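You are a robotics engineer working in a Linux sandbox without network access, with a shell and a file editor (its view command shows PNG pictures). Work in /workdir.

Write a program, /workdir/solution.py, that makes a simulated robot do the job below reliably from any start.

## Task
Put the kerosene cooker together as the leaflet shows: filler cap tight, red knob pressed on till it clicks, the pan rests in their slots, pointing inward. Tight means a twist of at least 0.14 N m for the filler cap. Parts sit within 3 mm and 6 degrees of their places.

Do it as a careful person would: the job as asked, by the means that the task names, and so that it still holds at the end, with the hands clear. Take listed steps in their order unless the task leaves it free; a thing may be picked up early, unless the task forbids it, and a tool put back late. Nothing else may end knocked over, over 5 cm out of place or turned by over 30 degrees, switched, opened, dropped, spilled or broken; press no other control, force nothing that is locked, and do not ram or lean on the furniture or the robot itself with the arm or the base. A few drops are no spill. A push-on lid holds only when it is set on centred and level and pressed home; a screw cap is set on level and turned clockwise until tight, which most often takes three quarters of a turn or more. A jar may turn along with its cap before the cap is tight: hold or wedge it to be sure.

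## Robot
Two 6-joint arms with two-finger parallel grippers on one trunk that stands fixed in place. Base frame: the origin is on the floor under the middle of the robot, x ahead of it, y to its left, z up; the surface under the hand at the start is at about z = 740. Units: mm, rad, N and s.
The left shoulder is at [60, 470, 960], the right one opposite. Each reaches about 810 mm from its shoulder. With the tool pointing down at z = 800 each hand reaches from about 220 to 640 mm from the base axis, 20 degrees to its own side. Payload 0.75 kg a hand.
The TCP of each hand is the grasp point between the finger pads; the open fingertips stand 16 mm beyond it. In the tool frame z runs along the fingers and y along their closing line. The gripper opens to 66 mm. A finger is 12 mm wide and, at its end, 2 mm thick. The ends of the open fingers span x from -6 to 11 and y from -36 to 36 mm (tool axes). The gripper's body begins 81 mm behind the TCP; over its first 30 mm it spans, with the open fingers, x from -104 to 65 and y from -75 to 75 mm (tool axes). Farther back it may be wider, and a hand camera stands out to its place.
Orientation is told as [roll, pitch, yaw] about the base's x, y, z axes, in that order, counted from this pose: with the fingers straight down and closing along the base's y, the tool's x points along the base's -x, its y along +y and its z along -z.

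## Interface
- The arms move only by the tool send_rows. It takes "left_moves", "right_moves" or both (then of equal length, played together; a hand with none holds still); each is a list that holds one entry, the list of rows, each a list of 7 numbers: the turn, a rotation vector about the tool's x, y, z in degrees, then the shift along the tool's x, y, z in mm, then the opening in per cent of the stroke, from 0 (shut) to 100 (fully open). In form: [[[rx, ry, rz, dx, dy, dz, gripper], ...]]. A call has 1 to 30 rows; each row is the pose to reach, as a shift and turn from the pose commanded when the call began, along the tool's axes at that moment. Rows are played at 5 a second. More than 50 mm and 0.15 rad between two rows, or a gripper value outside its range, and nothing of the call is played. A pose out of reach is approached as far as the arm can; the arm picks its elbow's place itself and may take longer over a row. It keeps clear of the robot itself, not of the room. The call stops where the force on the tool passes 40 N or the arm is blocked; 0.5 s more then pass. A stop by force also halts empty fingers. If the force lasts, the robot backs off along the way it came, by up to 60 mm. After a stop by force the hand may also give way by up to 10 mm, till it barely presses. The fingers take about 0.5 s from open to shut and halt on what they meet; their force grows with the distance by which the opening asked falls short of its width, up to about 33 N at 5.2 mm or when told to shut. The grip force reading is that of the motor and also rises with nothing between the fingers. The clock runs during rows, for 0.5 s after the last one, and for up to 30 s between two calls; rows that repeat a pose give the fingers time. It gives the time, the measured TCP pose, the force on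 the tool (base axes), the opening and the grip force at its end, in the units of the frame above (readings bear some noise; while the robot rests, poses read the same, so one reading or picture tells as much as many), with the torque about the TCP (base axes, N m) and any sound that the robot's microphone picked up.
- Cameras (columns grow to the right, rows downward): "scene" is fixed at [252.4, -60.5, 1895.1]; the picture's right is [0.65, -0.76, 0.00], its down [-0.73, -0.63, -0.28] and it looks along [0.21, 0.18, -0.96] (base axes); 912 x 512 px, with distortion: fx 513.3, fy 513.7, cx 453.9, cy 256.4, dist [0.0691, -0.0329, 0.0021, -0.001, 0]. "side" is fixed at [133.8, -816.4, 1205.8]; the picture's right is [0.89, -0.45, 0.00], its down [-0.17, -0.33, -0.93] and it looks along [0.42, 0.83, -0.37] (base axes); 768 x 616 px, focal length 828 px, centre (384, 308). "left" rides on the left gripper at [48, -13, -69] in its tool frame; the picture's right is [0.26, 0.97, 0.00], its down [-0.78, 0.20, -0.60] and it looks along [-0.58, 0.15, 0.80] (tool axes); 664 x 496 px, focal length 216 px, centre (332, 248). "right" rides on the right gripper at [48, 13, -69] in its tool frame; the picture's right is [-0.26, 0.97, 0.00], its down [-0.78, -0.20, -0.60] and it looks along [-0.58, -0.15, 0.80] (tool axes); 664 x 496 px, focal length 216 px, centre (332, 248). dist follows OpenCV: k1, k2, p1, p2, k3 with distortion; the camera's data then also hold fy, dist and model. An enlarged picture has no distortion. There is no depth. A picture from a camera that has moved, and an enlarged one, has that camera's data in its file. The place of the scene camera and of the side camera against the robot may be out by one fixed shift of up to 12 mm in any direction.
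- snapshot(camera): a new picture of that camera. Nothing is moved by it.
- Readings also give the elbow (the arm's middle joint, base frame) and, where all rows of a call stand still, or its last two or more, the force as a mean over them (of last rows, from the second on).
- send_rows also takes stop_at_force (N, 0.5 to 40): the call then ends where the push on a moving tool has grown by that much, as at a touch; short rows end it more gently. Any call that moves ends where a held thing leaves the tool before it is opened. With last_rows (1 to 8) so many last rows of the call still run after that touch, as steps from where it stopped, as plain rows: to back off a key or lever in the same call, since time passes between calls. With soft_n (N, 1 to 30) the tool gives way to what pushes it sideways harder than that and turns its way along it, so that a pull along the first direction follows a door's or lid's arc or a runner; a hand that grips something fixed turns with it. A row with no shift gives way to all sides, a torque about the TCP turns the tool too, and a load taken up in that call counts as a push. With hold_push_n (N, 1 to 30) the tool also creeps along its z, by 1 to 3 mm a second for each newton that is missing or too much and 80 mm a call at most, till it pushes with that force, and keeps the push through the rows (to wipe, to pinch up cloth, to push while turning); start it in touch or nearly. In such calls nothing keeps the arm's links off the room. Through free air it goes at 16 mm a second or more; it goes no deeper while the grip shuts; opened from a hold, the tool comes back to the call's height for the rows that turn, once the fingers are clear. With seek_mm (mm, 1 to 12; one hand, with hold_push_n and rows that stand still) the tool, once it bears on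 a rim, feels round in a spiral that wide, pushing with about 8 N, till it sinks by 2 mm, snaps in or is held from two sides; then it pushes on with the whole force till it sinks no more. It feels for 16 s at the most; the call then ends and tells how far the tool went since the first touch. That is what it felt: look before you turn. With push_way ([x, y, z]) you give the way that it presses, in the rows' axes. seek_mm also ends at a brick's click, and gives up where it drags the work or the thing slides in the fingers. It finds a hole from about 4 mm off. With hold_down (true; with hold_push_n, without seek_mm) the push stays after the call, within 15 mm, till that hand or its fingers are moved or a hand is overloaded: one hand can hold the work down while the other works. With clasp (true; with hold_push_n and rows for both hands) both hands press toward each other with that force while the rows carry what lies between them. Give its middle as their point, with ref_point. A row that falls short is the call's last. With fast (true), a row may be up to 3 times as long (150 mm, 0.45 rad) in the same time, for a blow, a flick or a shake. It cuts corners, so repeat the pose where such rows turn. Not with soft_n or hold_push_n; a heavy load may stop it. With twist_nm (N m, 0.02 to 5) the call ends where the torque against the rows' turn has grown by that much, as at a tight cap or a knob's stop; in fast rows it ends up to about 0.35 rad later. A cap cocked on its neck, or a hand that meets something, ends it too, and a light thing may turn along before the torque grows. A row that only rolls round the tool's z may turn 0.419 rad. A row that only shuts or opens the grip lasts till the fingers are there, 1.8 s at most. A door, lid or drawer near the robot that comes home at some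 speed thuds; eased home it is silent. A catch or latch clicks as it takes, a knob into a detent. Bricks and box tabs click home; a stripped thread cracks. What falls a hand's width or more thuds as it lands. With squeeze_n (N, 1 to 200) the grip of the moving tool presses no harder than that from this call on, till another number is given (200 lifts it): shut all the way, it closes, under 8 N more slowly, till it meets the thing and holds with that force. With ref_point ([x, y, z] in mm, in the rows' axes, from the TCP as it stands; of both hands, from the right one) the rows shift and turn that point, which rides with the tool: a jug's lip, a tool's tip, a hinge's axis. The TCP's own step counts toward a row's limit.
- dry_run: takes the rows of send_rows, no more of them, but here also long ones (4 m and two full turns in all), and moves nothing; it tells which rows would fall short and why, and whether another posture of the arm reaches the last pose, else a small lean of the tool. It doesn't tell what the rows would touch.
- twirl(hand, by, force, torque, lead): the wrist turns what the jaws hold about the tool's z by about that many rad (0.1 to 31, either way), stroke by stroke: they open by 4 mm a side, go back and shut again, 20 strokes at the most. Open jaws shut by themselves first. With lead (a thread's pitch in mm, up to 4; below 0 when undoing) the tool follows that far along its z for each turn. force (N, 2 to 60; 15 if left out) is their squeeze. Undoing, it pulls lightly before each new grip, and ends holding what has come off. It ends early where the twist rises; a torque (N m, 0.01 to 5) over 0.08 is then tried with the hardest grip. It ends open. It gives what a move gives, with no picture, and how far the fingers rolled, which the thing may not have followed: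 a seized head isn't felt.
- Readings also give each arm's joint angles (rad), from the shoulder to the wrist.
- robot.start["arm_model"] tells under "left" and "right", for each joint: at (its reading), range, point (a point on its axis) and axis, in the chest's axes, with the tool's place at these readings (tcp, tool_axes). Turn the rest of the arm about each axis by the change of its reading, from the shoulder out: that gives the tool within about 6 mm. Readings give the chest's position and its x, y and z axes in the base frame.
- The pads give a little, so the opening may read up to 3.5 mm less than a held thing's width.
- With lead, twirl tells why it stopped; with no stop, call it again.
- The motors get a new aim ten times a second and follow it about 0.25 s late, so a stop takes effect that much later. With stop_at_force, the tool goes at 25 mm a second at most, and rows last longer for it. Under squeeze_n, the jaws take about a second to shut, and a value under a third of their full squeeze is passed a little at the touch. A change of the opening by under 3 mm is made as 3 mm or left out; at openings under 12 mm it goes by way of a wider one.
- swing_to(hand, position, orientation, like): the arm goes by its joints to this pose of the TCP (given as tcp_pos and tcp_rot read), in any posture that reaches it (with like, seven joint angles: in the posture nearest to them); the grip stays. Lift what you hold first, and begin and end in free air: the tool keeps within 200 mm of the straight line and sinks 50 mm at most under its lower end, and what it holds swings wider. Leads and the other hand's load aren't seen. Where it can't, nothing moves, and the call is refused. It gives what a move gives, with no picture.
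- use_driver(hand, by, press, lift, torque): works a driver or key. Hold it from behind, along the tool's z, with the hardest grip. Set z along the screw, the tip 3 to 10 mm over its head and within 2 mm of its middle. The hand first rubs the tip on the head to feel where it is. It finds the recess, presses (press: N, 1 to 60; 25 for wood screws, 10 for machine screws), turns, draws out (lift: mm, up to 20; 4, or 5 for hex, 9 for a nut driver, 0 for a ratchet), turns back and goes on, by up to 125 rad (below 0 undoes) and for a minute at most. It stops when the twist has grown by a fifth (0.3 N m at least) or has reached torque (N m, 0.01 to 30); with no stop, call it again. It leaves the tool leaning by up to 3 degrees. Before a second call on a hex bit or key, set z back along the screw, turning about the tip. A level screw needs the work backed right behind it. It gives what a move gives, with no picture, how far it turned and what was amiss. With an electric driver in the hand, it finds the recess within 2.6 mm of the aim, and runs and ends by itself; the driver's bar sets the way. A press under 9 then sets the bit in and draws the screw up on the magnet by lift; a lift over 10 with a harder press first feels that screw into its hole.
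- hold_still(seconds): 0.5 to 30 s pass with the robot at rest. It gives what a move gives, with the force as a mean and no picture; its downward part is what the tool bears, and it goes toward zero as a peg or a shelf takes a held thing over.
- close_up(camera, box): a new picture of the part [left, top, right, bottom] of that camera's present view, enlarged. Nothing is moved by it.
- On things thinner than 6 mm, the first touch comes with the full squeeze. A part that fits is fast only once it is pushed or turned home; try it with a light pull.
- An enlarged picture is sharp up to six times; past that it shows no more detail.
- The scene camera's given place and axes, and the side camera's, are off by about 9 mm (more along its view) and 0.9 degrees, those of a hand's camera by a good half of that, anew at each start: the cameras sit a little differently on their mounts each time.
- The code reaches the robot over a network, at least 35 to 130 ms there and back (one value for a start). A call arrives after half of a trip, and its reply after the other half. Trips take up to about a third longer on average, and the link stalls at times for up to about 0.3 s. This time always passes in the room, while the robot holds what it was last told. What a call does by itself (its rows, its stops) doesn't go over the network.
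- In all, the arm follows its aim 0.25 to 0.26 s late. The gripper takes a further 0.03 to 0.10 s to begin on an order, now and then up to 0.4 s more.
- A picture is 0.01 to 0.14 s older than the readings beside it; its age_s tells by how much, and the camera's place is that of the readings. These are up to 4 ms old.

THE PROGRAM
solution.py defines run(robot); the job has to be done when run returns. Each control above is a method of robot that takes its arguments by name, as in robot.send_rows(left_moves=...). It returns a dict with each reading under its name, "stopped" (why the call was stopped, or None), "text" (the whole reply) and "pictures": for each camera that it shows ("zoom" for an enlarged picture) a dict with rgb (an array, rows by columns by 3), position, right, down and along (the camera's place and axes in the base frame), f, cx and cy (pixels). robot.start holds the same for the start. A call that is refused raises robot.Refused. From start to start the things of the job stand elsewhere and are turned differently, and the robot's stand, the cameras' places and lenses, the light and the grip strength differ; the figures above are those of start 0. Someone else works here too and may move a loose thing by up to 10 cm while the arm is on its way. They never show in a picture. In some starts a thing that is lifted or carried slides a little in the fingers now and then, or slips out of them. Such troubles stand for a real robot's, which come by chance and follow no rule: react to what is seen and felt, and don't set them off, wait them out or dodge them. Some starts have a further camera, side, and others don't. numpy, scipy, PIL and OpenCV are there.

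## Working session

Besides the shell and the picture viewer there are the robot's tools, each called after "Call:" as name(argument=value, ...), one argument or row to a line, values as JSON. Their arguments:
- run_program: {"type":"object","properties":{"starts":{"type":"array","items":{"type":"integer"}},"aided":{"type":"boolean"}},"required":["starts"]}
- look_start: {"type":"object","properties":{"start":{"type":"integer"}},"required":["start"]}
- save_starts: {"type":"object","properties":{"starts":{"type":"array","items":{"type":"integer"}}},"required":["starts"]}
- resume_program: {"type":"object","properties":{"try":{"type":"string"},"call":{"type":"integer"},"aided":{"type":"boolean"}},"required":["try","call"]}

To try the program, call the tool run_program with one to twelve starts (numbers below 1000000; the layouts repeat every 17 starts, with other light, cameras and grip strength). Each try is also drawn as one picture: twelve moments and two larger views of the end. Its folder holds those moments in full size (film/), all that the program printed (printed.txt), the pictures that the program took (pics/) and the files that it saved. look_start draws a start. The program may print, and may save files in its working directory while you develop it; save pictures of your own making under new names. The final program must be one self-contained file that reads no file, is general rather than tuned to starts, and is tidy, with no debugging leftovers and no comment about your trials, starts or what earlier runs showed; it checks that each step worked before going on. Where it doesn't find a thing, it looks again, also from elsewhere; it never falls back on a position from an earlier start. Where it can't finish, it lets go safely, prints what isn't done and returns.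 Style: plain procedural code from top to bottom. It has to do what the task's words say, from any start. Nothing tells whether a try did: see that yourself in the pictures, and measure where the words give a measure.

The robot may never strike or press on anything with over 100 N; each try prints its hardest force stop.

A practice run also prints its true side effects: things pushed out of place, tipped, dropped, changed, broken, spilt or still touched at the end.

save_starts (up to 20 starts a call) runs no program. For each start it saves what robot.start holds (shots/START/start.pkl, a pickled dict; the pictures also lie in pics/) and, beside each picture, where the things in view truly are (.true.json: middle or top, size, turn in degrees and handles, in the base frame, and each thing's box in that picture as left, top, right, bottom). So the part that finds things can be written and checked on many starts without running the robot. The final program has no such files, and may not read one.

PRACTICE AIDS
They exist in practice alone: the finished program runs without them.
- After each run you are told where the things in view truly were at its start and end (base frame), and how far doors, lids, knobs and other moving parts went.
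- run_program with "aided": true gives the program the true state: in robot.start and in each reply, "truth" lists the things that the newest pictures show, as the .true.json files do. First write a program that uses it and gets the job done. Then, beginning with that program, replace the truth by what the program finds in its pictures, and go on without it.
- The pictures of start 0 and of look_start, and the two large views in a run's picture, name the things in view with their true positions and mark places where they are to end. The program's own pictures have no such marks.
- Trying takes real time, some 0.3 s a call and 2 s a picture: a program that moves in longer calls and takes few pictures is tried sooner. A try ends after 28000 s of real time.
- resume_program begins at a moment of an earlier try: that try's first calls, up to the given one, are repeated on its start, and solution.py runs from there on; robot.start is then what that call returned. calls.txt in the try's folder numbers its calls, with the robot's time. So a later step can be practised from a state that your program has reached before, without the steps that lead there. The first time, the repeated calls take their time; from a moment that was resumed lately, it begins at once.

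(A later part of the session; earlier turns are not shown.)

```bash
cd /workdir && cat src/a_head.py src/b_shapes.py
```

```text
"""Assemble the kerosene cooker: filler cap, knob, sleeves, spreader, drum, top ring and pan rests.

Every thing is known by its shape. Fitting those shapes to the scene camera's picture gives a map of the
table; fitting them to a hand camera's picture tells where that hand truly is and how it holds a part.
Lengths are in mm, angles in rad unless a name says degrees, poses are 4 x 4 matrices.
"""
from heapq import heappop, heappush

import cv2
import numpy as np
from numpy.linalg import inv, norm
from scipy.ndimage import gaussian_filter1d
from scipy.spatial import ConvexHull
from scipy.spatial.transform import Rotation

TABLE = 740.0
UP = np.array([0.0, 0.0, 1.0])
HANDS = ("left", "right")
RANDOM = np.random.default_rng(0)


# ---------------------------------------------------------------- poses

def rotation(vector):
    return Rotation.from_rotvec(vector).as_matrix()


def frame(turn=np.eye(3), place=(0, 0, 0)):
    pose = np.eye(4)
    pose[:3, :3], pose[:3, 3] = turn, place
    return pose


def shift(x=0.0, y=0.0, z=0.0):
    return frame(place=(x, y, z))


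def spin(angle, axis=UP):
    return frame(rotation(angle * np.asarray(axis, float)))


def pose_of(step):
    """The pose, or stack of poses, for steps of six numbers: rotation vector, then shift."""
    step = np.asarray(step, float)
    pose = np.zeros(step.shape[:-1] + (4, 4))
    pose[..., :3, :3], pose[..., :3, 3], pose[..., 3, 3] = rotation(step[..., :3]), step[..., 3:], 1
    return pose


def step_of(pose):
    return np.r_[Rotation.from_matrix(pose[:3, :3]).as_rotvec(), pose[:3, 3]]


def moved(pose, points):
    return np.asarray(points, float) @ pose[:3, :3].T + pose[:3, 3]


def carry_of(pose):
    """The matrix that tells a step along this pose's axes as a step along the axes that the pose is told in."""
    carry = np.kron(np.eye(2), pose[:3, :3])
    carry[3:, :3] = np.cross(pose[:3, 3], pose[:3, :3].T).T
    return carry


def unit(vectors):
    return vectors / (norm(vectors, axis=-1, keepdims=True) + 1e-12)


def heading(pose):
    return np.arctan2(pose[1, 0], pose[0, 0])


def lean(pose):
    return np.arccos(np.clip(pose[2, 2], -1, 1))


def wrapped(angle, period=2 * np.pi):
    return (angle + period / 2) % period - period / 2


def on_table(x, y, yaw=0.0):
    return shift(x, y, TABLE) @ spin(yaw)


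def spread(degrees, mm):
    """A covariance for steps, from the standard deviations of turn and shift (one or three each)."""
    return np.diag(np.r_[np.radians(degrees) * np.ones(3), np.asarray(mm) * np.ones(3)] ** 2 + 1e-10)


# ---------------------------------------------------------------- shapes

WHITE, GREEN, BRASS, RED = (1, 1, 1), (0.32, 0.53, 0.43), (0.66, 0.51, 0.25), (0.85, 0.3, 0.28)
GREY, DULL, BLACK, SHADOW = (0.52, 0.51, 0.5), (0.35, 0.35, 0.35), (0.25, 0.25, 0.25), (0.15, 0.15, 0.15)
PINK, MAROON, BRONZE, UNKNOWN = (0.95, 0.75, 0.72), (0.45, 0.13, 0.12), (0.45, 0.32, 0.12), (np.nan, np.nan, np.nan)


def tint_of(colours):
    """Log colours, in which hue counts twice as much as brightness."""
    logs = np.log(colours + 0.1)
    return 2 * logs - logs.mean(-1, keepdims=True)


def shaded(colour, facing_up):
    return tint_of(np.multiply.outer(0.86 + 0.14 * np.asarray(facing_up), colour))


def lathe(profile, colours, at=(0, 0), smooth=()):
    """A round solid from (radius, height) points, anticlockwise; the rims listed in smooth show only as outlines."""
    profile, bands, tints, points, tangents = np.array(profile, float), [], [], [], []
    for i, ((r0, z0), (r1, z1)) in enumerate(zip(profile, profile[1:])):
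        bands.append([*at, r0, z0, r1, z1 + 0.01 * (z0 == z1)])
        colour = colours[i] if isinstance(colours, list) else colours
        tints.append(shaded(colour, (r0 - r1) / np.hypot(r1 - r0, z1 - z0)))
        if r0 > 0:
            a = np.arange(0, 2 * np.pi, 1 / r0)
            points.append(np.c_[at[0] + r0 * np.cos(a), at[1] + r0 * np.sin(a), z0 + 0 * a])
            tangents.append(np.c_[-np.sin(a), np.cos(a), 0 * a, 0 * a + (i not in smooth)])
    return {"bands": bands, "band tints": tints, "points": points, "tangents": tangents}


def block(corners, colour, edged=True):
    """A convex solid round the corners; one that is not edged only hides what lies behind it."""
    hull = ConvexHull(corners)
    points, tangents = [], []
    for i, others in enumerate(hull.neighbors):
        for j in others:
            if edged and i < j and hull.equations[i, :3] @ hull.equations[j, :3] < 0.9:
                a, b = hull.points[np.intersect1d(hull.simplices[i], hull.simplices[j])]
                part = np.arange(0.8, norm(b - a) - 0.5)[:, None]
                points.append(a + part * unit(b - a))
                tangents.append(0 * part + np.r_[unit(b - a), 1])
    planes = np.unique(hull.equations.round(5), axis=0)
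    return {"blocks": [(planes, shaded(colour, planes[:, 2]))], "points": points, "tangents": tangents, "corners": [hull.points]}


def slab(outline, y0, y1, colour, degrees=0, edged=True):
    corners = [(x, y, z) for x, z in outline for y in (y0, y1)]
    return block(moved(spin(np.radians(degrees)), corners), colour, edged)


def oblong(x0, x1, z0, z1):
    return [(x0, z0), (x1, z0), (x1, z1), (x0, z1)]


def shape_of(*solids):
    shape = {key: [item for solid in solids for item in solid.get(key, [])]
             for key in ("bands", "band tints", "blocks", "points", "tangents", "corners")}
    shape["bands"], shape["band tints"] = np.reshape(shape["bands"], (-1, 6)), np.array(shape["band tints"])
    shape["points"], shape["tangents"] = np.vstack(shape["points"]), np.vstack(shape["tangents"])
    shape["corners"] = np.vstack(shape["corners"] + [shape["points"][::4]])
    shape["middle"] = (shape["corners"].min(0) + shape["corners"].max(0)) / 2
    return dict(shape, size=norm(shape["corners"] - shape["middle"], axis=1).max() + 2, frame=np.eye(4))


def tipped(shape, degrees):
    """The shape turned by so much about z, tipped over about y, and laid down with its middle over the origin."""
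    tip = spin(np.pi / 2, (0, 1, 0)) @ spin(np.radians(degrees))
    tip = shift(*-moved(tip, shape["middle"])[:2], -moved(tip, shape["corners"])[:, 2].min()) @ tip
    return dict(shape, tip=tip, frame=tip @ shape["frame"], corners=moved(tip, shape["corners"]), middle=moved(tip, shape["middle"]))


def tube(outer, inner, height, outside, inside, stands=True):
    """An open tube; what shows through one that stands lies in its shadow."""
    profile = [(inner, 0), (outer, 0), (outer, height), (inner, height), (inner, 0.5)] + [(0, 0.5)] * stands
    return shape_of(lathe(profile, [inside, outside, GREY, inside, SHADOW], smooth=(0,)))


def red_knob(foot):
    """The knob; the foot of one that stands mirrors the table."""
    profile = [(0, 12), (3.7, 12), (3.7, 0), (8.7, 0), (9.8, 3), (10.4, 15.4), (10.6, 20), (8.3, 22), (0, 22)]
    return shape_of(lathe(profile, [MAROON, MAROON, RED, foot, foot, RED, RED, RED], smooth=(4, 5, 6, 7)))


def finger(side):
    """A finger as the hand camera sees it, in the tool's frame when shut: the blade, and the knuckle behind it."""
    blade = [(7.5, 0.17, 16), (7.5, 1.7, 16), (-2.37, 0.17, 16), (-2.37, 1.7, 16),
             (18, 3.93, -34), (18, 22.2, -34), (-23.1, 5.13, -50), (-23.1, 28.7, -50)]
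    knuckle = [(17, -31), (27, -37), (31, -44), (30, -54), (24, -82), (-20, -82), (-24, -49)]
    return shape_of(block(np.multiply(blade, (1, side, 1)), BLACK), slab(knuckle, 3 * side, 28 * side, BLACK, edged=False))


POSTS, SLOTS = (90, 210, 330), (30, 150, 270)
NECK, PIN = (0, -87.5), (135.2, 0)
SHAPES = {
    "tank": shape_of(
        lathe([(0, 0), (115, 0), (115, 37), (117, 40.7), (110.6, 45.5), (103.4, 48), (0, 48)], GREEN, smooth=(2, 4, 5)),
        lathe([(0, 74), (52, 74), (52, 86), (50.7, 86), (49, 82), (49, 79), (0, 79)], [DULL, DULL, GREY, DULL, DULL, (0.42, 0.41, 0.41)],
              smooth=(4,)),
        lathe([(25.3, 79), (25.3, 83), (23.8, 86), (22.1, 86), (22.1, 79)], [DULL, GREY, GREY, DULL], smooth=(1,)),
        lathe([(16.4, 79), (16.4, 86), (13, 90), (0, 90)], [SHADOW, GREY, GREY]),
        lathe([(12.9, 48), (12.9, 79.6), (10.3, 82), (9, 82), (0, 82)], [DULL, GREY, DULL, BLACK], NECK),
        lathe([(3, 61), (3, 72), (1.9, 74), (0, 74)], GREY, PIN, smooth=(1,)),
        slab(oblong(20, 146, 57, 61), -8.8, 8.8, GREY),
        *[slab(oblong(88.4, 101.8, 48, 165), -8.8, 8.8, BLACK, a) for a in POSTS],
        *[slab([(95, 165), (101.8, 165), (101.8, 177), (99.5, 177), (95, 171)], -8.8, 8.8, BLACK, a) for a in POSTS]),
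    "cap": shape_of(lathe([(0, 14), (14, 14), (14, 0), (17, 0), (17, 16.5), (15.7, 18), (0, 18)], [BRASS, BRONZE] + [BRASS] * 4, smooth=(4,))),
    "knob": red_knob(PINK),
    "narrow sleeve": tube(20, 18.1, 73.5, GREY, BLACK),
    "spreader": shape_of(lathe([(0, 0), (15, 0), (16.1, 3), (16.1, 7), (21, 7), (21, 9), (6, 11), (6, 21), (7, 21), (7, 23),
                                (6, 24), (0, 24)], BRASS, smooth=(2, 9))),
    "wide sleeve": tube(29, 27.2, 68.7, GREY, DULL),
    "drum": tube(48, 45.5, 79.4, UNKNOWN, GREY),
    "ring": shape_of(
        lathe([(46, 0), (94, 0), (94, 18), (91, 18), (91, 4), (49, 4), (49, 11), (46, 11), (46, 0)],
              [BLACK, BLACK, BLACK, SHADOW, BLACK, SHADOW, BLACK, BLACK]),
        *[slab(oblong(48.2, 91, low, high), 7.2 * side, 9 * side, colour, a, edged=low > 4)
          for a in SLOTS for side in (-1, 1) for low, high, colour in ((4, 12.75, BLACK), (12.75, 12.8, DULL))]),
    "rest": shape_of(
        slab([(-9, 1.4), (-7.6, 0), (29.6, 0), (31, 1.4), (31, 31), (27, 35), (-9, 35)], -5, 5, GREY),
        slab([(-9, 18.3), (-31, 29), (-31, 35), (-9, 35)], -5, 5, GREY)),
}
LOOSE_SHAPES = {**SHAPES, "narrow sleeve": tube(20, 18.1, 73.5, GREY, BLACK, False), "wide sleeve": tube(29, 27.2, 68.7, GREY, DULL, False),
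                "drum": tube(48, 45.5, 79.4, UNKNOWN, UNKNOWN, False), "knob": red_knob(RED)}

# A part that has fallen over is a kind of its own: the kind that one quarter turn makes of it, and the side that it fell to.
FALLEN = {"lying cap": ("cap", 0), "upturned cap": ("lying cap", 0), "lying knob": ("knob", 0), "upturned knob": ("lying knob", 0),
          "lying narrow sleeve": ("narrow sleeve", 0), "lying wide sleeve": ("wide sleeve", 0), "lying drum": ("drum", 0),
          "upended rest": ("rest", 0), "left-side rest": ("upended rest", 90), "right-side rest": ("upended rest", -90)}
for fallen, (righted, fell_to) in FALLEN.items():
    SHAPES[fallen] = LOOSE_SHAPES[fallen] = tipped(LOOSE_SHAPES[righted], fell_to)
FINGERS = {side: finger(side) for side in (-1, 1)}
```

```bash
cd /workdir && cat src/c_vision.py src/d_arm.py
```

```text
# ---------------------------------------------------------------- fitting shapes to pictures
# A body is a pair of shape and pose; in this section poses are told in the camera's frame.

def picture_of(data):
    axes = np.array([data["right"], data["down"], data["along"]], float).T
    return {"light": tint_of(data["rgb"].astype(np.float32) / 180), "blurred": {}, "f": data["f"], "shading": 1,
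            "centre": np.array([data["cx"], data["cy"]], float),
            "pose": frame(Rotation.from_matrix(axes).as_matrix(), data["position"])}


def pixels(picture, points):
    return picture["centre"] + picture["f"] * points[..., :2] / np.maximum(points[..., 2:], 1)


def in_view(picture, spots, margin=3):
    size = picture["light"].shape[1::-1]
    return ((spots > margin) & (spots < np.subtract(size, margin))).all(-1)


def sample(picture, spots, halvings=0):
    """The picture's log colours at a table of spots, from a copy that is halved in size so many times."""
    if halvings not in picture["blurred"]:
        image = picture["light"]
        for _ in range(halvings):
            image = cv2.pyrDown(image)
        picture["blurred"][halvings] = image
    if not spots.size:
        return np.zeros(spots.shape[:2] + (3,), np.float32)
    spots = ((spots - 0.5) / 2 ** halvings).astype(np.float32)
    return cv2.remap(picture["blurred"][halvings], spots, None, cv2.INTER_LINEAR, borderMode=cv2.BORDER_REPLICATE)


def band_hits(bands, eye, rays):
    x, y, (r0, z0, r1, z1) = eye[0] - bands[:, 0], eye[1] - bands[:, 1], bands[:, 2:].T
    dx, dy, dz = rays.T[:, :, None]
    slope = (r1 - r0) / (z1 - z0)
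    radius = r0 + slope * (eye[2] - z0)
    a, b = dx ** 2 + dy ** 2 - (slope * dz) ** 2, x * dx + y * dy - radius * slope * dz
    root = np.sqrt(b * b - a * (x * x + y * y - radius ** 2))
    far = np.stack([-b - root, -b + root]) / a
    part = (eye[2] + far * dz - z0) / (z1 - z0)
    return np.where((far > 0) & (part >= 0) & (part <= 1), far, np.inf).min(0)


@np.errstate(all="ignore")
def cast(bodies, rays):
    """How far each ray from the camera gets, and the log colour that it meets."""
    reach, tints = np.full(len(rays), np.inf), np.tile(shaded(WHITE, 1), (len(rays), 1))
    for shape, pose in bodies:
        middle = moved(pose, shape["middle"])
        near = np.flatnonzero(middle @ middle - np.maximum(rays @ middle, 0) ** 2 < shape["size"] ** 2)
        if not len(near):
            continue
        pose = pose @ shape["frame"]
        eye, local, hits = inv(pose)[:3, 3], rays[near] @ pose[:3, :3], []
        if len(shape["bands"]):
            far = band_hits(shape["bands"], eye, local)
            hits.append((far.min(1), shape["band tints"][far.argmin(1)]))
        for planes, faces in shape["blocks"]:
            rate = local @ planes[:, :3].T
            far = -(planes[:, :3] @ eye + planes[:, 3]) / rate
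            entry, leave = np.where(rate < 0, far, -np.inf), np.where(rate > 0, far, np.inf).min(1)
            far = entry.max(1)
            hits.append((np.where((far < leave) & (far > 0), far, np.inf), faces[entry.argmax(1)]))
        for far, tint in hits:
            first = far < reach[near]
            reach[near[first]], tints[near[first]] = far[first], tint[first]
    return reach, tints


def outline(shape, eye):
    """Points a millimetre apart on the shape's edges and on the flanks of its round solids.

    With each comes its tangent, and a fourth number that is 0 where the edge is smooth.
    """
    points, tangents = [shape["points"]], [shape["tangents"]]
    for x, y, r0, z0, r1, z1 in shape["bands"]:
        if z1 - z0 > 1:
            slope = (r1 - r0) / (z1 - z0)
            cosine = (r0 + slope * (eye[2] - z0)) / (np.hypot(eye[0] - x, eye[1] - y) + 1e-6)
            for side in (-1, 1) if abs(cosine) < 1 else ():
                a = np.arctan2(eye[1] - y, eye[0] - x) + side * np.arccos(cosine)
                way = unit(np.array([slope * np.cos(a), slope * np.sin(a), 1]))
                part = np.arange(0.5, np.hypot(r1 - r0, z1 - z0))[:, None]
                points.append((x + r0 * np.cos(a), y + r0 * np.sin(a), z0) + part * way)
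                tangents.append(0 * part + np.r_[way, 1])
    return np.vstack(points), np.vstack(tangents)


def edge_marks(picture, bodies, others, count):
    """About count visible spots on the bodies' edges, each with its normal and the colours due on both sides."""
    points, tangents, owners = [], [], []
    for number, (shape, pose) in enumerate(bodies):
        pose = pose @ shape["frame"]
        local, ways = outline(shape, inv(pose)[:3, 3])
        points.append(moved(pose, local))
        tangents.append(np.c_[ways[:, :3] @ pose[:3, :3].T, ways[:, 3]])
        owners.append(np.full(len(local), number))
    points, tangents, owners = np.vstack(points), np.vstack(tangents), np.concatenate(owners)
    spots = pixels(picture, points)
    along = pixels(picture, points + tangents[:, :3]) - spots
    length = np.cumsum(norm(along, axis=1) * (in_view(picture, spots) & (points[:, 2] > 10)))
    pitch = max(length[-1] / count / 2, 2)
    keep = np.flatnonzero(np.diff(length // pitch, prepend=0))
    points, owners, normals = points[keep], owners[keep], unit(along[keep])[:, ::-1] * (-1, 1)
    aside = np.c_[normals, np.zeros(len(keep))] * points[:, 2:] / picture["f"]
    rays = np.vstack([points + 0.08 * unit(aside), points - 0.08 * unit(aside), points + 1.2 * aside, points - 1.2 * aside])
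    reach, tints = cast(list(bodies) + list(others), unit(rays))
    reach, tints = reach.reshape(4, -1), tints.reshape(4, -1, 3)
    seen = reach[:2].max(0) > norm(points, axis=1) + np.where(tangents[keep, 3], -0.8, 2)
    return {"points": points[seen], "normals": normals[seen], "aside": aside[seen], "owners": owners[seen],
            "contrast": picture["shading"] * np.nan_to_num(tints[2] - tints[3])[seen], "pitch": pitch}


def likeness(contrast, due):
    """How well colour steps found (any table by mark by 3) match the steps due, from below 0 to 1.

    Where the hue is to change, brightness counts little, since metal shines.
    """
    dimming = np.minimum(1.6 * due.std(1, keepdims=True), 0.75)
    contrast, due = [steps - dimming * steps.mean(-1, keepdims=True) for steps in (contrast, due)]
    size = norm(due, axis=1)
    plain = size < 0.3
    forward = np.einsum("...ij,ij->...i", contrast, unit(due))
    total = np.sqrt(np.einsum("...j,...j->...", contrast, contrast))
    match = np.clip((1.6 * forward - 0.6 * total) / np.maximum(0.5 * size, 0.12), -0.3, 1)
    return np.where(plain, 0.4 * np.minimum(total / 0.2, 1), match)


def rate_poses(picture, marks, changes, halvings):
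    """For a stack of changes of pose, how well the marks then lie on the picture's edges."""
    sides = []
    for side in (1, -1):
        points = marks["points"] + side * 1.2 * 2 ** halvings * marks["aside"]
        points = points @ changes[:, :3, :3].transpose(0, 2, 1) + changes[:, None, :3, 3]
        sides.append(sample(picture, pixels(picture, points), halvings))
    return likeness(sides[0] - sides[1], marks["contrast"]).sum(1) / max(len(marks["points"]), 12)


def sharp_edges(picture):
    """For eight normals, half-size maps from 0 to 1 of where a sharp edge is near; shadows are too soft."""
    light, maps = cv2.pyrDown(picture["light"]), []
    slopes = [(cv2.Sobel(image, -1, 1, 0), cv2.Sobel(image, -1, 0, 1)) for image in (light, cv2.GaussianBlur(light, (0, 0), 2))]
    for a in np.arange(8) * np.pi / 8:
        (step, across), (soft, _) = [[norm(float(np.cos(b)) * dx + float(np.sin(b)) * dy, axis=2) for b in (a, a + np.pi / 2)]
                                     for dx, dy in slopes]
        edge = np.clip((step - 1.3 * across) / (0.7 * step + 0.05), 0, 1) * np.clip((step - 1.2 * soft - 0.05) / 0.15, 0, 1)
        maps.append(cv2.GaussianBlur(cv2.dilate(edge, np.ones((3, 3))), (0, 0), 0.8))
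    return maps - np.min(maps, 0)


def rate_outlines(picture, marks, changes):
    """For a stack of changes of pose, the share of the marks that then lie near a sharp edge, whichever side of it is darker."""
    points = marks["points"] @ changes[:, :3, :3].transpose(0, 2, 1) + changes[:, None, :3, 3]
    spots = np.clip(pixels(picture, points), 1, np.subtract(picture["light"].shape[1::-1], 2)).astype(int) // 2
    maps = np.round(np.arctan2(*marks["normals"].T[::-1]) * 8 / np.pi).astype(int) % 8
    return picture["edges"][maps, spots[..., 1], spots[..., 0]].sum(1) / max(len(maps), 12)


def mark_slopes(picture, marks, pivot):
    """Pixels that each mark moves along its normal for a step about the pivot."""
    points, normals = marks["points"], marks["normals"]
    push = np.c_[normals, -(normals * points[:, :2]).sum(1) / points[:, 2]] * picture["f"] / points[:, 2:]
    push = push @ pivot[:3, :3]
    return np.c_[np.cross(moved(inv(pivot), points), push), push]


def nearest_edges(picture, marks, window):
    """The offset in pixels from each mark to a fitting edge within the window, and how much to trust it."""
    offsets = np.arange(-window - 3, window + 3.1, 0.5)
    normals = marks["normals"][:, None]
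    line = pixels(picture, marks["points"])[:, None] + offsets[:, None] * normals
    light = np.mean([sample(picture, line + k * normals[..., ::-1] * (1, -1)) for k in (-1, 0, 1)], 0)
    slope = gaussian_filter1d(light, 1.4, axis=1, order=1)[:, 5:-5].transpose(1, 0, 2) * 5
    offsets, size = offsets[6:-6], norm(slope, axis=2)
    peak = (size[1:-1] > size[:-2]) & (size[1:-1] >= size[2:])
    worth = likeness(slope[1:-1], marks["contrast"]) * peak
    best, each = (worth * np.exp(-(offsets[:, None] / window) ** 2)).argmax(0), np.arange(len(normals))
    before, at, after = size[best, each], size[best + 1, each], size[best + 2, each]
    fine = np.clip((before - after) / np.minimum(before - 2 * at + after, -1e-6), -1, 1) / 4
    return offsets[best] + fine, np.maximum(worth[best, each], 0)


def placed(bodies, change):
    return [(shape, change @ pose) for shape, pose in bodies]


def search(picture, bodies, others, pivot, prior):
    """The likeliest step about the pivot, by a swarm of guesses that narrows from coarse to fine."""
    marks = edge_marks(picture, bodies, others, 160)
    if len(marks["points"]) < 12:
        return np.zeros(6)
    slopes = mark_slopes(picture, marks, pivot)
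    metric, weight = slopes.T @ slopes / len(slopes), inv(prior)
    doubt = np.sqrt(np.trace(metric @ prior))
    swarm = RANDOM.multivariate_normal(np.zeros(6), 1.5 * prior, int(np.clip(120 * doubt, 200, 4000)), method="eigh")
    coarsest = int(np.clip(np.log2(doubt / 3 + 1), 0, 3))
    for halvings in [coarsest] + [level for level in range(coarsest, -1, -1) for _ in range(2)]:
        marks_near = rate_poses(picture, marks, pivot @ pose_of(swarm) @ inv(pivot), halvings)
        order = np.argsort(0.002 * ((swarm @ weight) * swarm).sum(1) - marks_near)
        best = swarm[order[:40]]
        jitter = inv(4 * weight + metric / 0.5 / 4 ** halvings)
        swarm = np.vstack([best, np.repeat(best, 10, 0) + RANDOM.multivariate_normal(np.zeros(6), jitter, 400, method="eigh")])
    return swarm[0]


def fit(picture, bodies, others, pivot, prior, step=None):
    """Move the bodies as one, by a step about the pivot with the given covariance, onto the picture's edges.

    Gives the step, the change of pose, the information gained, and for each body the share of its edges that was
    found and their length in pixels.
    """
    step = search(picture, bodies, others, pivot, prior) if step is None else step
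    weight = inv(prior)
    gained, share, length = np.zeros((6, 6)), np.zeros(len(bodies)), np.zeros(len(bodies))
    for window in (6, 4, 2.5, 2):
        marks = edge_marks(picture, placed(bodies, pivot @ pose_of(step) @ inv(pivot)), others, 500)
        if len(marks["points"]) < 8:
            break
        offsets, trust = nearest_edges(picture, marks, window)
        slopes, extra = mark_slopes(picture, marks, pivot @ pose_of(step)), np.zeros(6)
        for _ in range(6):
            misses = offsets - slopes @ extra
            weights = trust / (1 + (4 * misses / window) ** 2) ** 2 * min(1, marks["pitch"] / 4)
            gained = slopes.T @ (slopes * weights[:, None])
            extra = np.linalg.solve(gained + weight, slopes.T @ (weights * offsets) - weight @ step)
        step = step_of(pose_of(step) @ pose_of(extra))
        due = likeness(marks["contrast"], marks["contrast"]).clip(0.4)
        length = np.bincount(marks["owners"], due, len(bodies))
        share = np.bincount(marks["owners"], trust * (abs(misses) < 1), len(bodies)) / (length + 1e-6)
        length = length * marks["pitch"]
    return {"step": step, "change": pivot @ pose_of(step) @ inv(pivot), "gained": gained, "share": share, "length": length,
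            "score": share @ length / (length.sum() + 1e-6)}


def colour_marks(picture, bodies, others, count):
    """About count points on the bodies and just round the first, with the colours due there beside the table's white."""
    shape, pose = bodies[0]
    spots = pixels(picture, moved(pose, shape["corners"]))
    low, high = spots.min(0) - 12, spots.max(0) + 12
    pitch = np.sqrt(np.prod(high - low) / count)
    grid = np.stack(np.meshgrid(*[np.arange(a + pitch / 2, b, pitch) for a, b in zip(low, high)]), -1).reshape(-1, 2)
    rays = unit(np.c_[grid - picture["centre"], np.full(len(grid), picture["f"])])
    reach, tints = cast(bodies, rays)
    keep = (cast(others, rays)[0] >= reach) & ~np.isnan(tints[:, 0])
    inside = np.isfinite(reach)
    points = rays * np.where(inside, reach, norm(pose[:3, 3]))[:, None]
    return {"points": points[keep], "tints": tints[keep] - shaded(WHITE, 1), "inside": inside[keep]}


def rate_colours(picture, marks, changes, halvings):
    """For a stack of changes of pose, how well the picture shows the colours due, from 0 to 1; the spot may lie in shade."""
    points = marks["points"] @ changes[:, :3, :3].transpose(0, 2, 1) + changes[:, None, :3, 3]
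    off = sample(picture, pixels(picture, points), halvings) - picture["white"] - marks["tints"].astype(np.float32)
    bright, leeway, inside = off.mean(-1), 1 + 1.5 * marks["tints"].std(1), marks["inside"]
    hue, shade = off - bright[..., None], np.clip(bright @ ~inside / max((~inside).sum(), 1), -0.45, 0)
    bright = bright - np.outer(shade, 1 - inside / 2)
    match = 1 / (1 + ((bright / 0.35) ** 2 + (hue ** 2).sum(-1) / 0.4 ** 2) / leeway ** 2)
    return match @ inside / max(inside.sum(), 1) * np.sqrt(match @ ~inside / max((~inside).sum(), 1))


# ---------------------------------------------------------------- arms
# Joints: waist, shoulder, elbow, forearm roll, wrist pitch, wrist roll; all zero is the arm stretched along x.

AXES = np.eye(3)[[2, 1, 1, 0, 1, 0]]
FLANGE = spin(np.pi / 2, (0, 1, 0))
LOWEST, HIGHEST = np.array([-2.4, -2.6, 0.47, -1.4, 0.27, -2.85]), np.array([2.4, -0.17, 2.55, 1.4, 2.1, 2.85])
SLACK = np.array([0.006, 0.011, 0.005, 0, 0, 0.005])
STIFFNESS = np.array([60, 120, 100, 40, 40, 10]) * 1000.0
FIXED_ERRORS = np.r_[0.015, 0.03, 0.04, 0.03, 0.04, 0.04, 0.02, 0.04, 0.04, [0.01] * 3, [1.5] * 3, 0.004, 0.004, 0.015, 15, 15, 3]
LOCAL_ERRORS = np.r_[[0.006] * 3, [1.5] * 3]


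class Trouble(Exception):
    """A step did not go as planned."""


def new_arm(start, hand):
    model = start["arm_model"][hand]
    shoulder, elbow, wrist = np.array(model["point"])[[1, 3, 5]]
    arm = {"hand": hand, "shoulder": shoulder + start["chest position"],
           "links": norm([elbow - shoulder, wrist - elbow, model["tcp"] - wrist], axis=1),
           "opening": 66.0, "sag": np.zeros(6), "holds": None,
           "errors": np.zeros(27), "doubt": np.diag(np.r_[FIXED_ERRORS, LOCAL_ERRORS] ** 2), "looked from": np.zeros(6)}
    take_reading(arm, start)
    arm["aim"] = arm["read"]
    arm["mount"], arm["fitted"] = inv(picture_of(start["pictures"][hand])["pose"]) @ arm["read"], 0.5
    return arm


def take_reading(arm, reply):
    hand = arm["hand"]
    turn = Rotation.from_euler("xyz", reply[hand + "_tcp_rot"]).as_matrix() @ np.diag([-1, 1, -1])
    arm["read"], arm["width"] = frame(turn, reply[hand + "_tcp_pos"]), reply[hand + "_grip_width"]
    arm["joints"], arm["push"] = joints_for(arm, arm["read"]), reply[hand + "_wrist_force"][2]


def chain(arm, joints):
    """The frames of the six joints, and last the tool's pose."""
    frames, pose = [], shift(*arm["shoulder"])
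    for turn, length in zip(rotation(AXES * np.reshape(joints, (6, 1))), (0, 0, *arm["links"][:2], 0, 0)):
        pose = pose @ frame(turn, (length, 0, 0))
        frames.append(pose)
    return np.array(frames + [pose @ shift(arm["links"][2]) @ FLANGE])


def joints_for(arm, poses):
    """The joints for a pose or a stack of poses; out of reach the elbow comes out straight."""
    upper, fore, hand = arm["links"]
    x, y, z = np.moveaxis(poses[..., :3, 3] - hand * poses[..., :3, 2] - arm["shoulder"], -1, 0)
    span = np.sqrt(x * x + y * y + z * z)
    elbow = np.arccos(np.clip((span ** 2 - upper ** 2 - fore ** 2) / (2 * upper * fore), -1, 1))
    waist = np.arctan2(y, x)
    shoulder = -np.arcsin(z / span) - np.arctan2(fore * np.sin(elbow), upper + fore * np.cos(elbow))
    forearm = Rotation.from_euler("ZY", np.stack([waist, shoulder + elbow], -1).reshape(-1, 2)).as_matrix()
    rest = forearm.reshape(poses[..., :3, :3].shape).swapaxes(-1, -2) @ poses[..., :3, :3] @ FLANGE[:3, :3].T
    return np.stack([waist, shoulder, elbow, np.arctan2(rest[..., 1, 0], -rest[..., 2, 0]),
                     np.arccos(np.clip(rest[..., 0, 0], -1, 1)), np.arctan2(rest[..., 0, 1], rest[..., 0, 2])], -1)


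def true_joints(arm, poses):
    return joints_for(arm, shift(*-arm["errors"][18:21]) @ poses)


def joint_steps(frames, place):
    """How each joint turns the tool and moves this place on it, along the base's axes."""
    axes = np.einsum("ijk,ik->ij", frames[:6, :3, :3], AXES)
    return np.c_[axes, np.cross(axes, place - frames[:6, :3, 3])].T


def error_basis(arm, joints):
    """How the arm's unknown errors move the tool, as a step along the tool's axes.

    They are the joints' zeros, their give under gravity, the tool's mount, the map's place, and a local remainder.
    """
    frames = chain(arm, joints)
    tool = frames[6]
    by_joint, levers = joint_steps(frames, tool[:3, 3]), joint_steps(frames, moved(tool, (0, 0, -130)))[5] / 400
    by_map = np.eye(6)
    by_map[3:, :3] = np.cross(np.eye(3), tool[:3, 3] - (450, 0, TABLE)).T
    to_tool = np.kron(np.eye(2), tool[:3, :3].T)
    return np.c_[to_tool @ np.c_[by_joint, (by_joint * levers)[:, [1, 2, 4]]], np.eye(6), to_tool @ by_map, to_tool]


def kept_errors(arm, joints):
    """The share of each error that carries over from the last look to these joints."""
    apart = norm((joints - arm["looked from"]) * (1, 1, 1, 1, 1, 0.5))
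    return np.r_[np.ones(21), np.full(6, np.exp(-apart))]


def error_at(arm, joints):
    return pose_of(error_basis(arm, joints) @ (arm["errors"] * kept_errors(arm, joints)))


def tool_pose(arm):
    """Where the tool truly is."""
    return arm["read"] @ error_at(arm, arm["joints"])


def reading_for(arm, pose):
    """The joints as they read when the tool truly is at this pose."""
    joints = true_joints(arm, pose)
    for _ in range(3):
        joints = joints_for(arm, pose @ inv(error_at(arm, np.clip(joints, LOWEST - 0.1, HIGHEST + 0.1))))
    return joints


def send(job, arm, aims, **options):
    """Play these aims, with the arm's opening; gives why the robot stopped, or None."""
    hand = arm["hand"]
    for first in range(0, len(aims), 30):
        steps = [step_of(inv(arm["aim"]) @ aim) for aim in aims[first:first + 30]]
        rows = [[*np.degrees(step[:3]), *step[3:], arm["opening"] / 0.66] for step in steps]
        reply = job["robot"].send_rows(**{hand + "_moves": [np.clip(rows, -1e4, [1e4] * 6 + [100]).tolist()]}, **options)
        take_reading(arm, reply)
        job["heard"] += str(reply.get("heard"))
        stopped = reply["stopped"] or next((key for key in reply if "out of reach" in key), None)
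        arm["aim"] = arm["read"] if stopped else aims[first + len(steps) - 1]
        if stopped:
            return stopped
    return None


def between(first, last, mm, angle=0.1):
    """Poses on the straight way from the first to the last, at most so far apart; the first is left out."""
    step = step_of(inv(first) @ last)
    count = int(max(norm(step[3:]) / mm, norm(step[:3]) / angle)) + 1
    return list(first @ pose_of(np.outer(np.arange(1, count + 1) / count, step)))


def drive(job, arm, course, **options):
    """Take the arm through these joint readings, leading each joint by its sag and by its friction's slack."""
    aims, before, far = [arm["aim"]], arm["joints"], norm(course[-1] - arm["joints"]) > 0.2
    for joints in course:
        reach = norm(chain(arm, joints)[4, :2, 3] - arm["shoulder"][:2])
        lead = arm["sag"] + np.clip((joints - before) / 0.002, -1, 1) * SLACK
        lead += np.array([0, -0.012, -0.006, 0, 0, 0]) * max(reach - 350, 0) / 220
        aims += between(aims[-1], chain(arm, np.clip(joints + lead, LOWEST - 0.15, HIGHEST + 0.08))[6], 45, 0.14)
        before = joints
    stopped = send(job, arm, aims[1:], **options)
    if stopped:
        raise Trouble(f"the {arm['hand']} arm stopped: {stopped}")
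    arm["sag"] = np.clip(arm["sag"] + (0.8 if far else 0.35) * (before - arm["joints"]), -0.1, 0.1)


def glide(job, arm, goal, mm=20, **options):
    """Move the tool straight to a true pose."""
    drive(job, arm, [reading_for(arm, pose) for pose in between(tool_pose(arm), goal, mm)], **options)


def miss_of(arm, goal, point):
    """How far a point that rides with the tool is from where the goal puts it (base axes), and the angle that is left."""
    pose = tool_pose(arm)
    return moved(goal, point) - moved(pose, point), norm(step_of(inv(pose) @ goal)[:3])


def settle(job, arm, goal, mm=1.5, point=(0, 0, 0), tries=8):
    """Move to a true pose in free air, and correct till the point is that near sideways."""
    for attempt in range(tries):
        miss, angle = miss_of(arm, goal, point)
        if norm(miss * (1, 1, 0.5)) < mm * (1 + attempt / tries) and angle < 0.012 * (1 + mm):
            break
        if miss[2] < 0 and arm["push"] > 14:
            raise Trouble(f"the {arm['hand']} hand meets something on its way down")
        glide(job, arm, goal)


def creep(job, arm, goal, point, mm):
    """Sink to a true pose in short steps that keep the point within so many mm of its line; ends early where it is held up."""
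    heights, forces, sag = [], [], arm["sag"]
    while True:
        miss, _ = miss_of(arm, goal, point)
        heights.append(-miss[2])
        forces.append(arm["push"])
        say("c", miss, forces[-1])  # DEBUG
        if heights[-1] < 0.7:
            return
        patience = 4 if min(forces[-2:]) > np.median(forces) + 3.5 else 9
        if len(heights) > patience and max(heights[-patience - 1:]) - heights[-1] < 1.2:
            arm["sag"] = sag
            return
        step = 2.0 if norm(miss[:2]) < mm else 0.9
        drive(job, arm, [reading_for(arm, shift(z=heights[-1] - step) @ goal)])


def press(job, arm, goal, point, force):
    """Bend the joints one step further toward a downward push of this force at a point, and keep it on the goal's line."""
    frames = chain(arm, arm["joints"])
    down = (arm["push"] - force) * joint_steps(frames, moved(frames[6], point))[5] / STIFFNESS
    aside = reading_for(arm, shift(*miss_of(arm, goal, point)[0][:2]) @ tool_pose(arm)) - arm["joints"]
    send(job, arm, between(arm["aim"], chain(arm, joints_for(arm, arm["aim"]) + 0.55 * down + 0.4 * aside)[6], 3))


def set_opening(job, arm, mm, **options):
    arm["opening"] = float(np.clip(mm, 0, 66))
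    return send(job, arm, [arm["aim"]], **options)
```

```bash
cd /workdir && cat src/e_map.py src/f_look.py
```

```text
# ---------------------------------------------------------------- the map
# A thing has a name, a kind and a pose, and till it has been inspected a list of the kinds that it may be.
# A mounted one has a seat on the tank, a held one a grip in the tool.

PARTS = ("cap", "knob", "narrow sleeve", "spreader", "wide sleeve", "drum", "ring", "rest 1", "rest 2", "rest 3")
FOOTPRINTS = {**{kind: norm(shape["corners"][:, :2], axis=1).max() for kind, shape in SHAPES.items()}, "tank": 117}
OBLONG = ("rest", *[kind for kind in FALLEN if "upturned" not in kind])
NOT_ROUND = ("tank", "ring", *OBLONG)
ALL_TURNS = np.radians(np.arange(-180, 180, 4))


def new_thing(name):
    kind = name.rstrip(" 123")
    return {"name": name, "upright": kind, "kind": kind, "may be": [kind], "pose": None, "seat": None, "grip": None, "done": False,
            "toll": 3.0 if name == "ring" else 1.2, "patience": 32}


def suspect(thing):
    """Allow that a part has fallen over."""
    thing["may be"] = [kind for kind in SHAPES if kind.endswith(thing["upright"])]


def among(thing, things):
    return any(thing is other for other in things)


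def standing(job, but=()):
    """The things that are on the map and in no hand."""
    return [thing for thing in job["things"].values() if thing["pose"] is not None and thing["grip"] is None and not among(thing, but)]


def with_mounted(job, thing):
    """A thing and what it bears: the tank all that is mounted, the ring its rests."""
    return [thing] + [other for other in job["things"].values()
                      if other["seat"] is not None and (thing["kind"] == "tank" or bearer_of(job, other) is thing)]


def bearer_of(job, thing):
    return job["things"]["ring" if thing["upright"] == "rest" else "tank"]


def model_of(job, thing):
    """The bodies of a thing and of what is mounted on it, in its own frame."""
    return [(SHAPES[other["kind"]], np.eye(4) if other is thing else other["seat"]) for other in with_mounted(job, thing)]


def bodies_of(things, view):
    return [(SHAPES[thing["kind"]], view @ thing["pose"]) for thing in things]


def put(job, thing, pose):
    """Enter a thing's pose in the map; what it bears goes with it."""
    tank, change = job["things"]["tank"], None if thing["pose"] is None else pose @ inv(thing["pose"])
    for other in with_mounted(job, thing):
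        other["pose"] = pose if other is thing else pose @ other["seat"] if thing is tank else change @ other["pose"]
        if other["seat"] is not None:
            other["seat"] = inv(tank["pose"]) @ other["pose"]


def table_grid():
    return np.stack(np.meshgrid(np.arange(200, 860, 4.0), np.arange(-650, 650, 4.0), TABLE), -1)[:, :, 0]


def enlarged_picture(job, camera, view=None):
    """The table as a camera sees it, three times as large, put together from close-ups of equal brightness."""
    whole = job["robot"].snapshot(camera=camera)["pictures"][camera]
    size, plain = np.array(whole["rgb"].shape[1::-1]), picture_of(whole)
    view = inv(plain["pose"]) if view is None else view
    spots = pixels(plain, moved(view, table_grid()[::4, ::4].reshape(-1, 3)))
    canvas = np.zeros((*(3 * size[::-1]), 3), np.float32)
    for cell in np.ndindex(3, 3):
        left, top, right, bottom = box = [int(value) for edge in (0.01, 0.35) for value in (0.32 * np.array(cell) + edge) * size]
        if ((spots > box[:2]) & (spots < box[2:])).all(1).sum() > 40:
            tile = job["robot"].close_up(camera=camera, box=box)["pictures"]["zoom"]
            gain = np.percentile(whole["rgb"][top:bottom, left:right], 70) / np.percentile(tile["rgb"], 70)
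            scale = 3 * plain["f"] / tile["f"]
            offset = 3 * plain["centre"] - 0.5 - scale * (np.array([tile["cx"], tile["cy"]]) - 0.5)
            cv2.warpAffine(np.float32(gain * tile["rgb"]), np.c_[np.eye(2) * scale, offset], canvas.shape[1::-1], canvas,
                           cv2.INTER_LINEAR, cv2.BORDER_TRANSPARENT)
    picture = picture_of(dict(whole, rgb=canvas, f=3 * plain["f"], cx=3 * whole["cx"], cy=3 * whole["cy"]))
    spots = pixels(picture, moved(view, table_grid()[40:-40, 15:-40]))
    white = np.percentile(sample(picture, spots, 2)[in_view(picture, spots)], 60, axis=0)
    return dict(picture, view=view, fingers=[], white=white, edges=sharp_edges(picture))


def find_top(job, picture):
    """Note the outline of the table top."""
    grid = table_grid()
    light = sample(picture, pixels(picture, moved(picture["view"], grid)), 2)
    _, labels, stats, _ = cv2.connectedComponentsWithStats((norm(light - picture["white"], axis=2) < 0.5).astype(np.uint8))
    job["top"] = ConvexHull(grid[labels == 1 + stats[1:, 4].argmax(), :2]).equations


def inside_top(job, places):
    """How far places lie inside the table's outline."""
    return -(places[..., :2] @ job["top"][:, :2].T + job["top"][:, 2]).max(-1)


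def off_leaflet(x, y, z):
    """How far points are from the room at the back of the table in which the leaflet stands."""
    return np.maximum(np.maximum(685 + 0.4 * (z - TABLE) - x, -80 - y), z - 1010)


def busy_places(job, picture, kind):
    """Places on the table, 4 mm apart, where there is room for this kind of thing and more than the bare top shows."""
    grid = table_grid()
    probes = moved(picture["view"], grid + (70 * (kind == "ring"), 0, 0.8 * SHAPES[kind]["middle"][2]))
    spots = pixels(picture, probes)
    busy = (norm(sample(picture, spots, 2) - picture["white"], axis=2) > 0.6).astype(np.uint8)
    busy = (cv2.dilate(busy, np.ones((3, 3))) > 0) & in_view(picture, spots, 30) & (off_leaflet(*grid.T).T > -25)
    for other in standing(job):
        busy &= norm(grid[..., :2] - other["pose"][:2, 3], axis=2) > FOOTPRINTS[other["kind"]]
    hidden = np.isfinite(cast(picture["fingers"] + bodies_of(standing(job), picture["view"]), unit(probes[busy]))[0])
    return grid[busy][~hidden & (inside_top(job, grid[busy]) > 0), :2]


def without_known(job, picture):
    """The picture, less the sharp edges of the things on the map."""
    free = np.ones(picture["edges"].shape[1:], np.uint8)
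    for shape, pose in bodies_of(standing(job), picture["view"]):
        points = moved(pose, shape["corners"])
        if points[:, 2].min() > 10:
            cv2.fillConvexPoly(free, cv2.convexHull(np.int32(pixels(picture, points) / 2)), 0)
    return dict(picture, edges=picture["edges"] * cv2.erode(free, np.ones((7, 7))))


def candidates(picture, model, stances, places, count):
    """The best few poses for a model, tried at every place in every stance."""
    found, cells, view = [], np.unique(places // 120, axis=0, return_inverse=True)[1].ravel(), picture["view"]
    for cell in np.unique(cells):
        here = places[cells == cell]
        middle = here.mean(0)
        changes = np.tile(np.eye(4), (len(here), 1, 1))
        changes[:, :3, 3] = (here - middle) @ view[:3, :2].T
        for stance in stances:
            bodies = placed(model, view @ on_table(*middle) @ stance)
            rates = rate_colours(picture, colour_marks(picture, bodies, [], 120), changes, 1)
            if rates.max() > 0.35:
                rates = rates * (0.1 + rate_outlines(picture, edge_marks(picture, bodies[:1], [], 80), changes))
                found += [(rates[i], on_table(*here[i]) @ stance) for i in np.argsort(-rates)[:3]]
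    best = []
    for _, pose in sorted(found, key=lambda item: -item[0]):
        if len(best) < count and all(norm(other[:3, 3] - pose[:3, 3]) > 18 for other in best):
            if VERB: print('   cand %.2f' % _, pose[:2, 3], np.degrees(heading(pose)).round())  # DEBUG
            best.append(pose)
    return best


def best_turn(picture, model, pose, angles=ALL_TURNS):
    """Of these turns about its own axis, the one at which a model with a round outline fits best."""
    body = picture["view"] @ pose
    body = fit(picture, placed(model, body), [], body, spread(0, (4, 4, 6)))["change"] @ body
    rates = [rate_poses(picture, edge_marks(picture, placed(model, body @ spin(a)), [], 400), np.eye(4)[None], 2)[0] for a in angles]
    return on_table(*(inv(picture["view"]) @ body)[:2, 3], angles[np.argmax(rates)])


def judge(job, picture, model, pose, prior):
    """Fit a model from this pose, with and without regard to light and dark; gives how sure its place is, and the fitted pose."""
    view, still, tried = picture["view"], np.eye(4)[None], []
    others, pivot = picture["fingers"] + bodies_of(standing(job), view), view @ shift(*moved(pose, model[0][0]["middle"]))
    for shading in (1, 0):
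        result = fit(dict(picture, shading=shading), placed(model, view @ pose), others, pivot, prior)
        bodies = placed(model, result["change"] @ view @ pose)
        colours = rate_colours(picture, colour_marks(picture, bodies, others, 600), still, 1)[0]
        edges = rate_outlines(picture, edge_marks(picture, bodies, others, 200), still)[0]
        tried.append((np.sqrt(colours * result["score"]) * edges ** 2 * min(result["length"].sum() / 60, 1), inv(view) @ bodies[0][1]))
    return max(tried, key=lambda item: item[0])


def find_tank(job, picture, angles=ALL_TURNS):
    """Find the tank; as it stands upright on the table, it also tells the camera's height and tilt."""
    tank = job["things"]["tank"]
    model = model_of(job, tank)
    tried = [judge(job, picture, model, best_turn(picture, model, pose, angles), spread((1, 1, 5), (3, 3, 10)))
             for pose in candidates(picture, model, [np.eye(4)], busy_places(job, picture, "tank"), 2)]
    score, pose = max(tried, key=lambda item: item[0], default=(0, None))
    say("\ntank %.2f" % score)  # DEBUG
    if score > 0.2:
        put(job, tank, on_table(*pose[:2, 3], heading(pose)))
        picture["view"] = picture["view"] @ pose @ inv(tank["pose"])


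def offers_for(job, picture, kind):
    """Poses on the table at which this kind of part may be, each with how sure it is."""
    model = [(SHAPES[kind], np.eye(4))]
    stances = [spin(angle) for angle in np.radians(np.arange(0, 360, 15 if kind in OBLONG else 360))]
    poses = candidates(picture, model, stances, busy_places(job, picture, kind), {"ring": 1, "rest": 6}.get(kind, 3))
    if kind == "ring":
        poses = [best_turn(picture, model, pose) for pose in poses]
    if kind == "rest":
        poses += [pose @ spin(np.pi) for pose in poses]
    return [(*judge(job, picture, model, pose, spread((0, 0, 6 * (kind in NOT_ROUND)), (3, 3, 0))), kind) for pose in poses]


def missing_parts(job):
    return [thing for thing in job["things"].values()
            if thing["kind"] != "tank" and thing["pose"] is None and thing["seat"] is None and thing["grip"] is None]


def find_parts(job, picture, kinds, least):
    """Give each missing part of these kinds the surest pose that no other thing takes up."""
    kinds = sorted({kind for thing in missing_parts(job) for kind in thing["may be"]} & set(kinds))
    offers = [offer for kind in kinds for offer in offers_for(job, without_known(job, picture), kind)]
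    for score, pose, kind in sorted(offers, key=lambda offer: -offer[0]):
        thing = next((thing for thing in missing_parts(job) if kind in thing["may be"]), None)
        free = all(norm(other["pose"][:2, 3] - pose[:2, 3]) > max(FOOTPRINTS[other["kind"]], FOOTPRINTS[kind]) for other in standing(job))
        if free and not thing and score > 0.15: say("spare", kind, "%.2f" % score, pose[:2, 3].round())  # DEBUG
        if score > least + 0.15 * any(norm(place - pose[:2, 3]) < 15 for place in job["false finds"]) and thing and free:
            say(kind, "%.2f" % score, pose[:2, 3].round())  # DEBUG
            thing["kind"], thing["pose"] = kind, pose


def find_missing(job, picture):
    """Search a picture for what is not on the map, first for the things that are hardest to mistake."""
    if job["things"]["tank"]["pose"] is None:
        find_tank(job, picture)
    for kinds, least in ((["ring"], 0.2), ([kind for kind in SHAPES if "rest" not in kind], 0.3), (SHAPES, 0.25)):
        find_parts(job, picture, kinds, least)


# ---------------------------------------------------------------- looking with a hand camera

PADS = (2.3, 0, 11)
WELL_FITTED = 0.85


def finger_bodies(arm):
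    return [(FINGERS[side], arm["mount"] @ shift(0, side * arm["width"] / 2)) for side in (-1, 1)]


def held_bodies(arm):
    return [(LOOSE_SHAPES[arm["holds"]["kind"]], arm["mount"] @ arm["holds"]["grip"])] if arm["holds"] else []


def view_of(arm):
    return arm["mount"] @ inv(tool_pose(arm))


def find_fingers(job, arm, picture):
    """Learn from the empty fingers how the camera sits on the hand, if they show better than they did so far."""
    result = fit(picture, finger_bodies(arm), bodies_of(standing(job), view_of(arm)), arm["mount"] @ shift(z=-70), spread(0.5, 5))
    say("fingers", result["share"], result["step"] * (57, 57, 57, 1, 1, 1))  # DEBUG
    if result["share"].min() > arm["fitted"]:
        arm["mount"], arm["fitted"] = result["change"] @ arm["mount"], result["share"].min()


def find_grip(job, arm, picture):
    """Learn how the part sits in the fingers, allowing for a slide if it fits much worse than before."""
    thing, others, pivot = arm["holds"], finger_bodies(arm) + bodies_of(standing(job), view_of(arm)), arm["mount"] @ shift(*PADS)
    best = fit(picture, held_bodies(arm), others, pivot, spread((1.5, 3, 2), (1.5, 0.7, 1.5)) / (10 if thing["fitted"] else 1))
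    say("grip %.2f" % best["score"], best["step"] * (57, 57, 57, 1, 1, 1))  # DEBUG
    if best["score"] < max(0.75 * thing["fitted"], 0.42):
        down = np.r_[0, 0, 0, 8 * tool_pose(arm)[2, :3]]
        slid = fit(picture, held_bodies(arm), others, pivot, spread((4, 6, 4), (2, 1, 2)) + np.outer(down, down))
        say("GRIP %.2f" % slid["score"], slid["step"] * (57, 57, 57, 1, 1, 1))  # DEBUG
        best = slid if slid["score"] > best["score"] + 0.08 else best
    if best["score"] < 0.3:
        thing["fitted"] = None
        raise Trouble(f"the {thing['name']} is not seen in the fingers")
    thing["grip"], thing["fitted"] = inv(arm["mount"]) @ best["change"] @ arm["mount"] @ thing["grip"], best["score"]


def locate(job, arm, picture, things, looseness):
    """Fit things to the picture, and share the mismatch between the arm's errors and the first thing's place."""
    basis, view = error_basis(arm, arm["joints"]), view_of(arm)
    carry = carry_of(inv(tool_pose(arm)) @ shift(*things[0]["pose"][:3, 3]))
    doubt = arm["doubt"] + np.diag(np.r_[0.0003 * FIXED_ERRORS ** 2, 0.3 * LOCAL_ERRORS ** 2])
    prior = basis @ doubt @ basis.T + carry @ looseness @ carry.T
    others = finger_bodies(arm) + held_bodies(arm) + bodies_of(standing(job, but=things), view)
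    result = fit(picture, bodies_of(things, view), others, arm["mount"], prior)
    say(things[0]["name"], len(things), "%.2f %d" % (result["score"], result["length"].sum()), result["step"] * (57, 57, 57, 1, 1, 1))  # DEBUG
    if result["score"] < 0.3 or result["length"].sum() < 40:
        return False
    pull, link = np.linalg.solve(prior, result["step"]), doubt @ basis.T
    arm["errors"] = arm["errors"] - link @ pull
    doubt = doubt - link @ np.linalg.solve(np.eye(6) + result["gained"] @ prior, result["gained"]) @ link.T
    arm["doubt"] = (doubt + doubt.T) / 2
    step, pose = looseness @ carry.T @ pull, things[0]["pose"]
    put(job, things[0], shift(*pose[:3, 3]) @ pose_of(step) @ frame(pose[:3, :3]))
    return True


def look(job, arm, target=None, doubtful=()):
    """Take a picture and learn from it where the hand is, how it holds its part and where the target stands."""
    picture = picture_of(job["robot"].snapshot(camera=arm["hand"])["pictures"][arm["hand"]])
    say("\nlook", job["robot"].n)  # DEBUG
    kept = kept_errors(arm, arm["joints"])
    arm["errors"], arm["looked from"] = arm["errors"] * kept, arm["joints"]
    arm["doubt"] = arm["doubt"] * np.outer(kept, kept) + np.diag((1 - kept ** 2) * np.r_[FIXED_ERRORS, LOCAL_ERRORS] ** 2)
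    if arm["holds"] and arm["holds"]["fitted"] is not None:
        find_grip(job, arm, picture)
    if not arm["holds"] and arm["fitted"] < WELL_FITTED:
        find_fingers(job, arm, picture)
    group = [thing for thing in with_mounted(job, target) if not among(thing, doubtful)] if target else []
    landmarks = standing(job, but=[*group, *doubtful])
    if landmarks:
        locate(job, arm, picture, landmarks, spread(0, 0))
    remember(job, arm, picture)  # DEBUG
    if target:
        turn = target["kind"] in NOT_ROUND and not (target["kind"] == "ring" and arm["holds"])
        if not any(locate(job, arm, picture, group, spread((0, 0, turn * mm), (mm, mm, 0))) for mm in (2, 10)):
            raise Trouble(f"the {target['name']} is not where it was")
    remember(job, arm, picture)  # DEBUG
    return picture


def measure(job, arm, picture, thing):
    """Where a part that stands on the tank truly is, or None if it is not seen there."""
    view = view_of(arm)
    body = view @ thing["pose"]
    others = finger_bodies(arm) + held_bodies(arm) + bodies_of(standing(job, but=[thing]), view)
    prior = spread((2, 2, 3 * (thing["kind"] in NOT_ROUND)), (1.5, 1.5, 3))
    for looseness, least in ((1, 0.3), (16, 0.4)):
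        result = fit(picture, [(SHAPES[thing["kind"]], body)], others, body, looseness * prior)
        say("measure %.2f %d" % (result["score"], result["length"].sum()), result["step"] * (57, 57, 57, 1, 1, 1))  # DEBUG
        if result["score"] > least:
            return inv(view) @ result["change"] @ body
    return None
```

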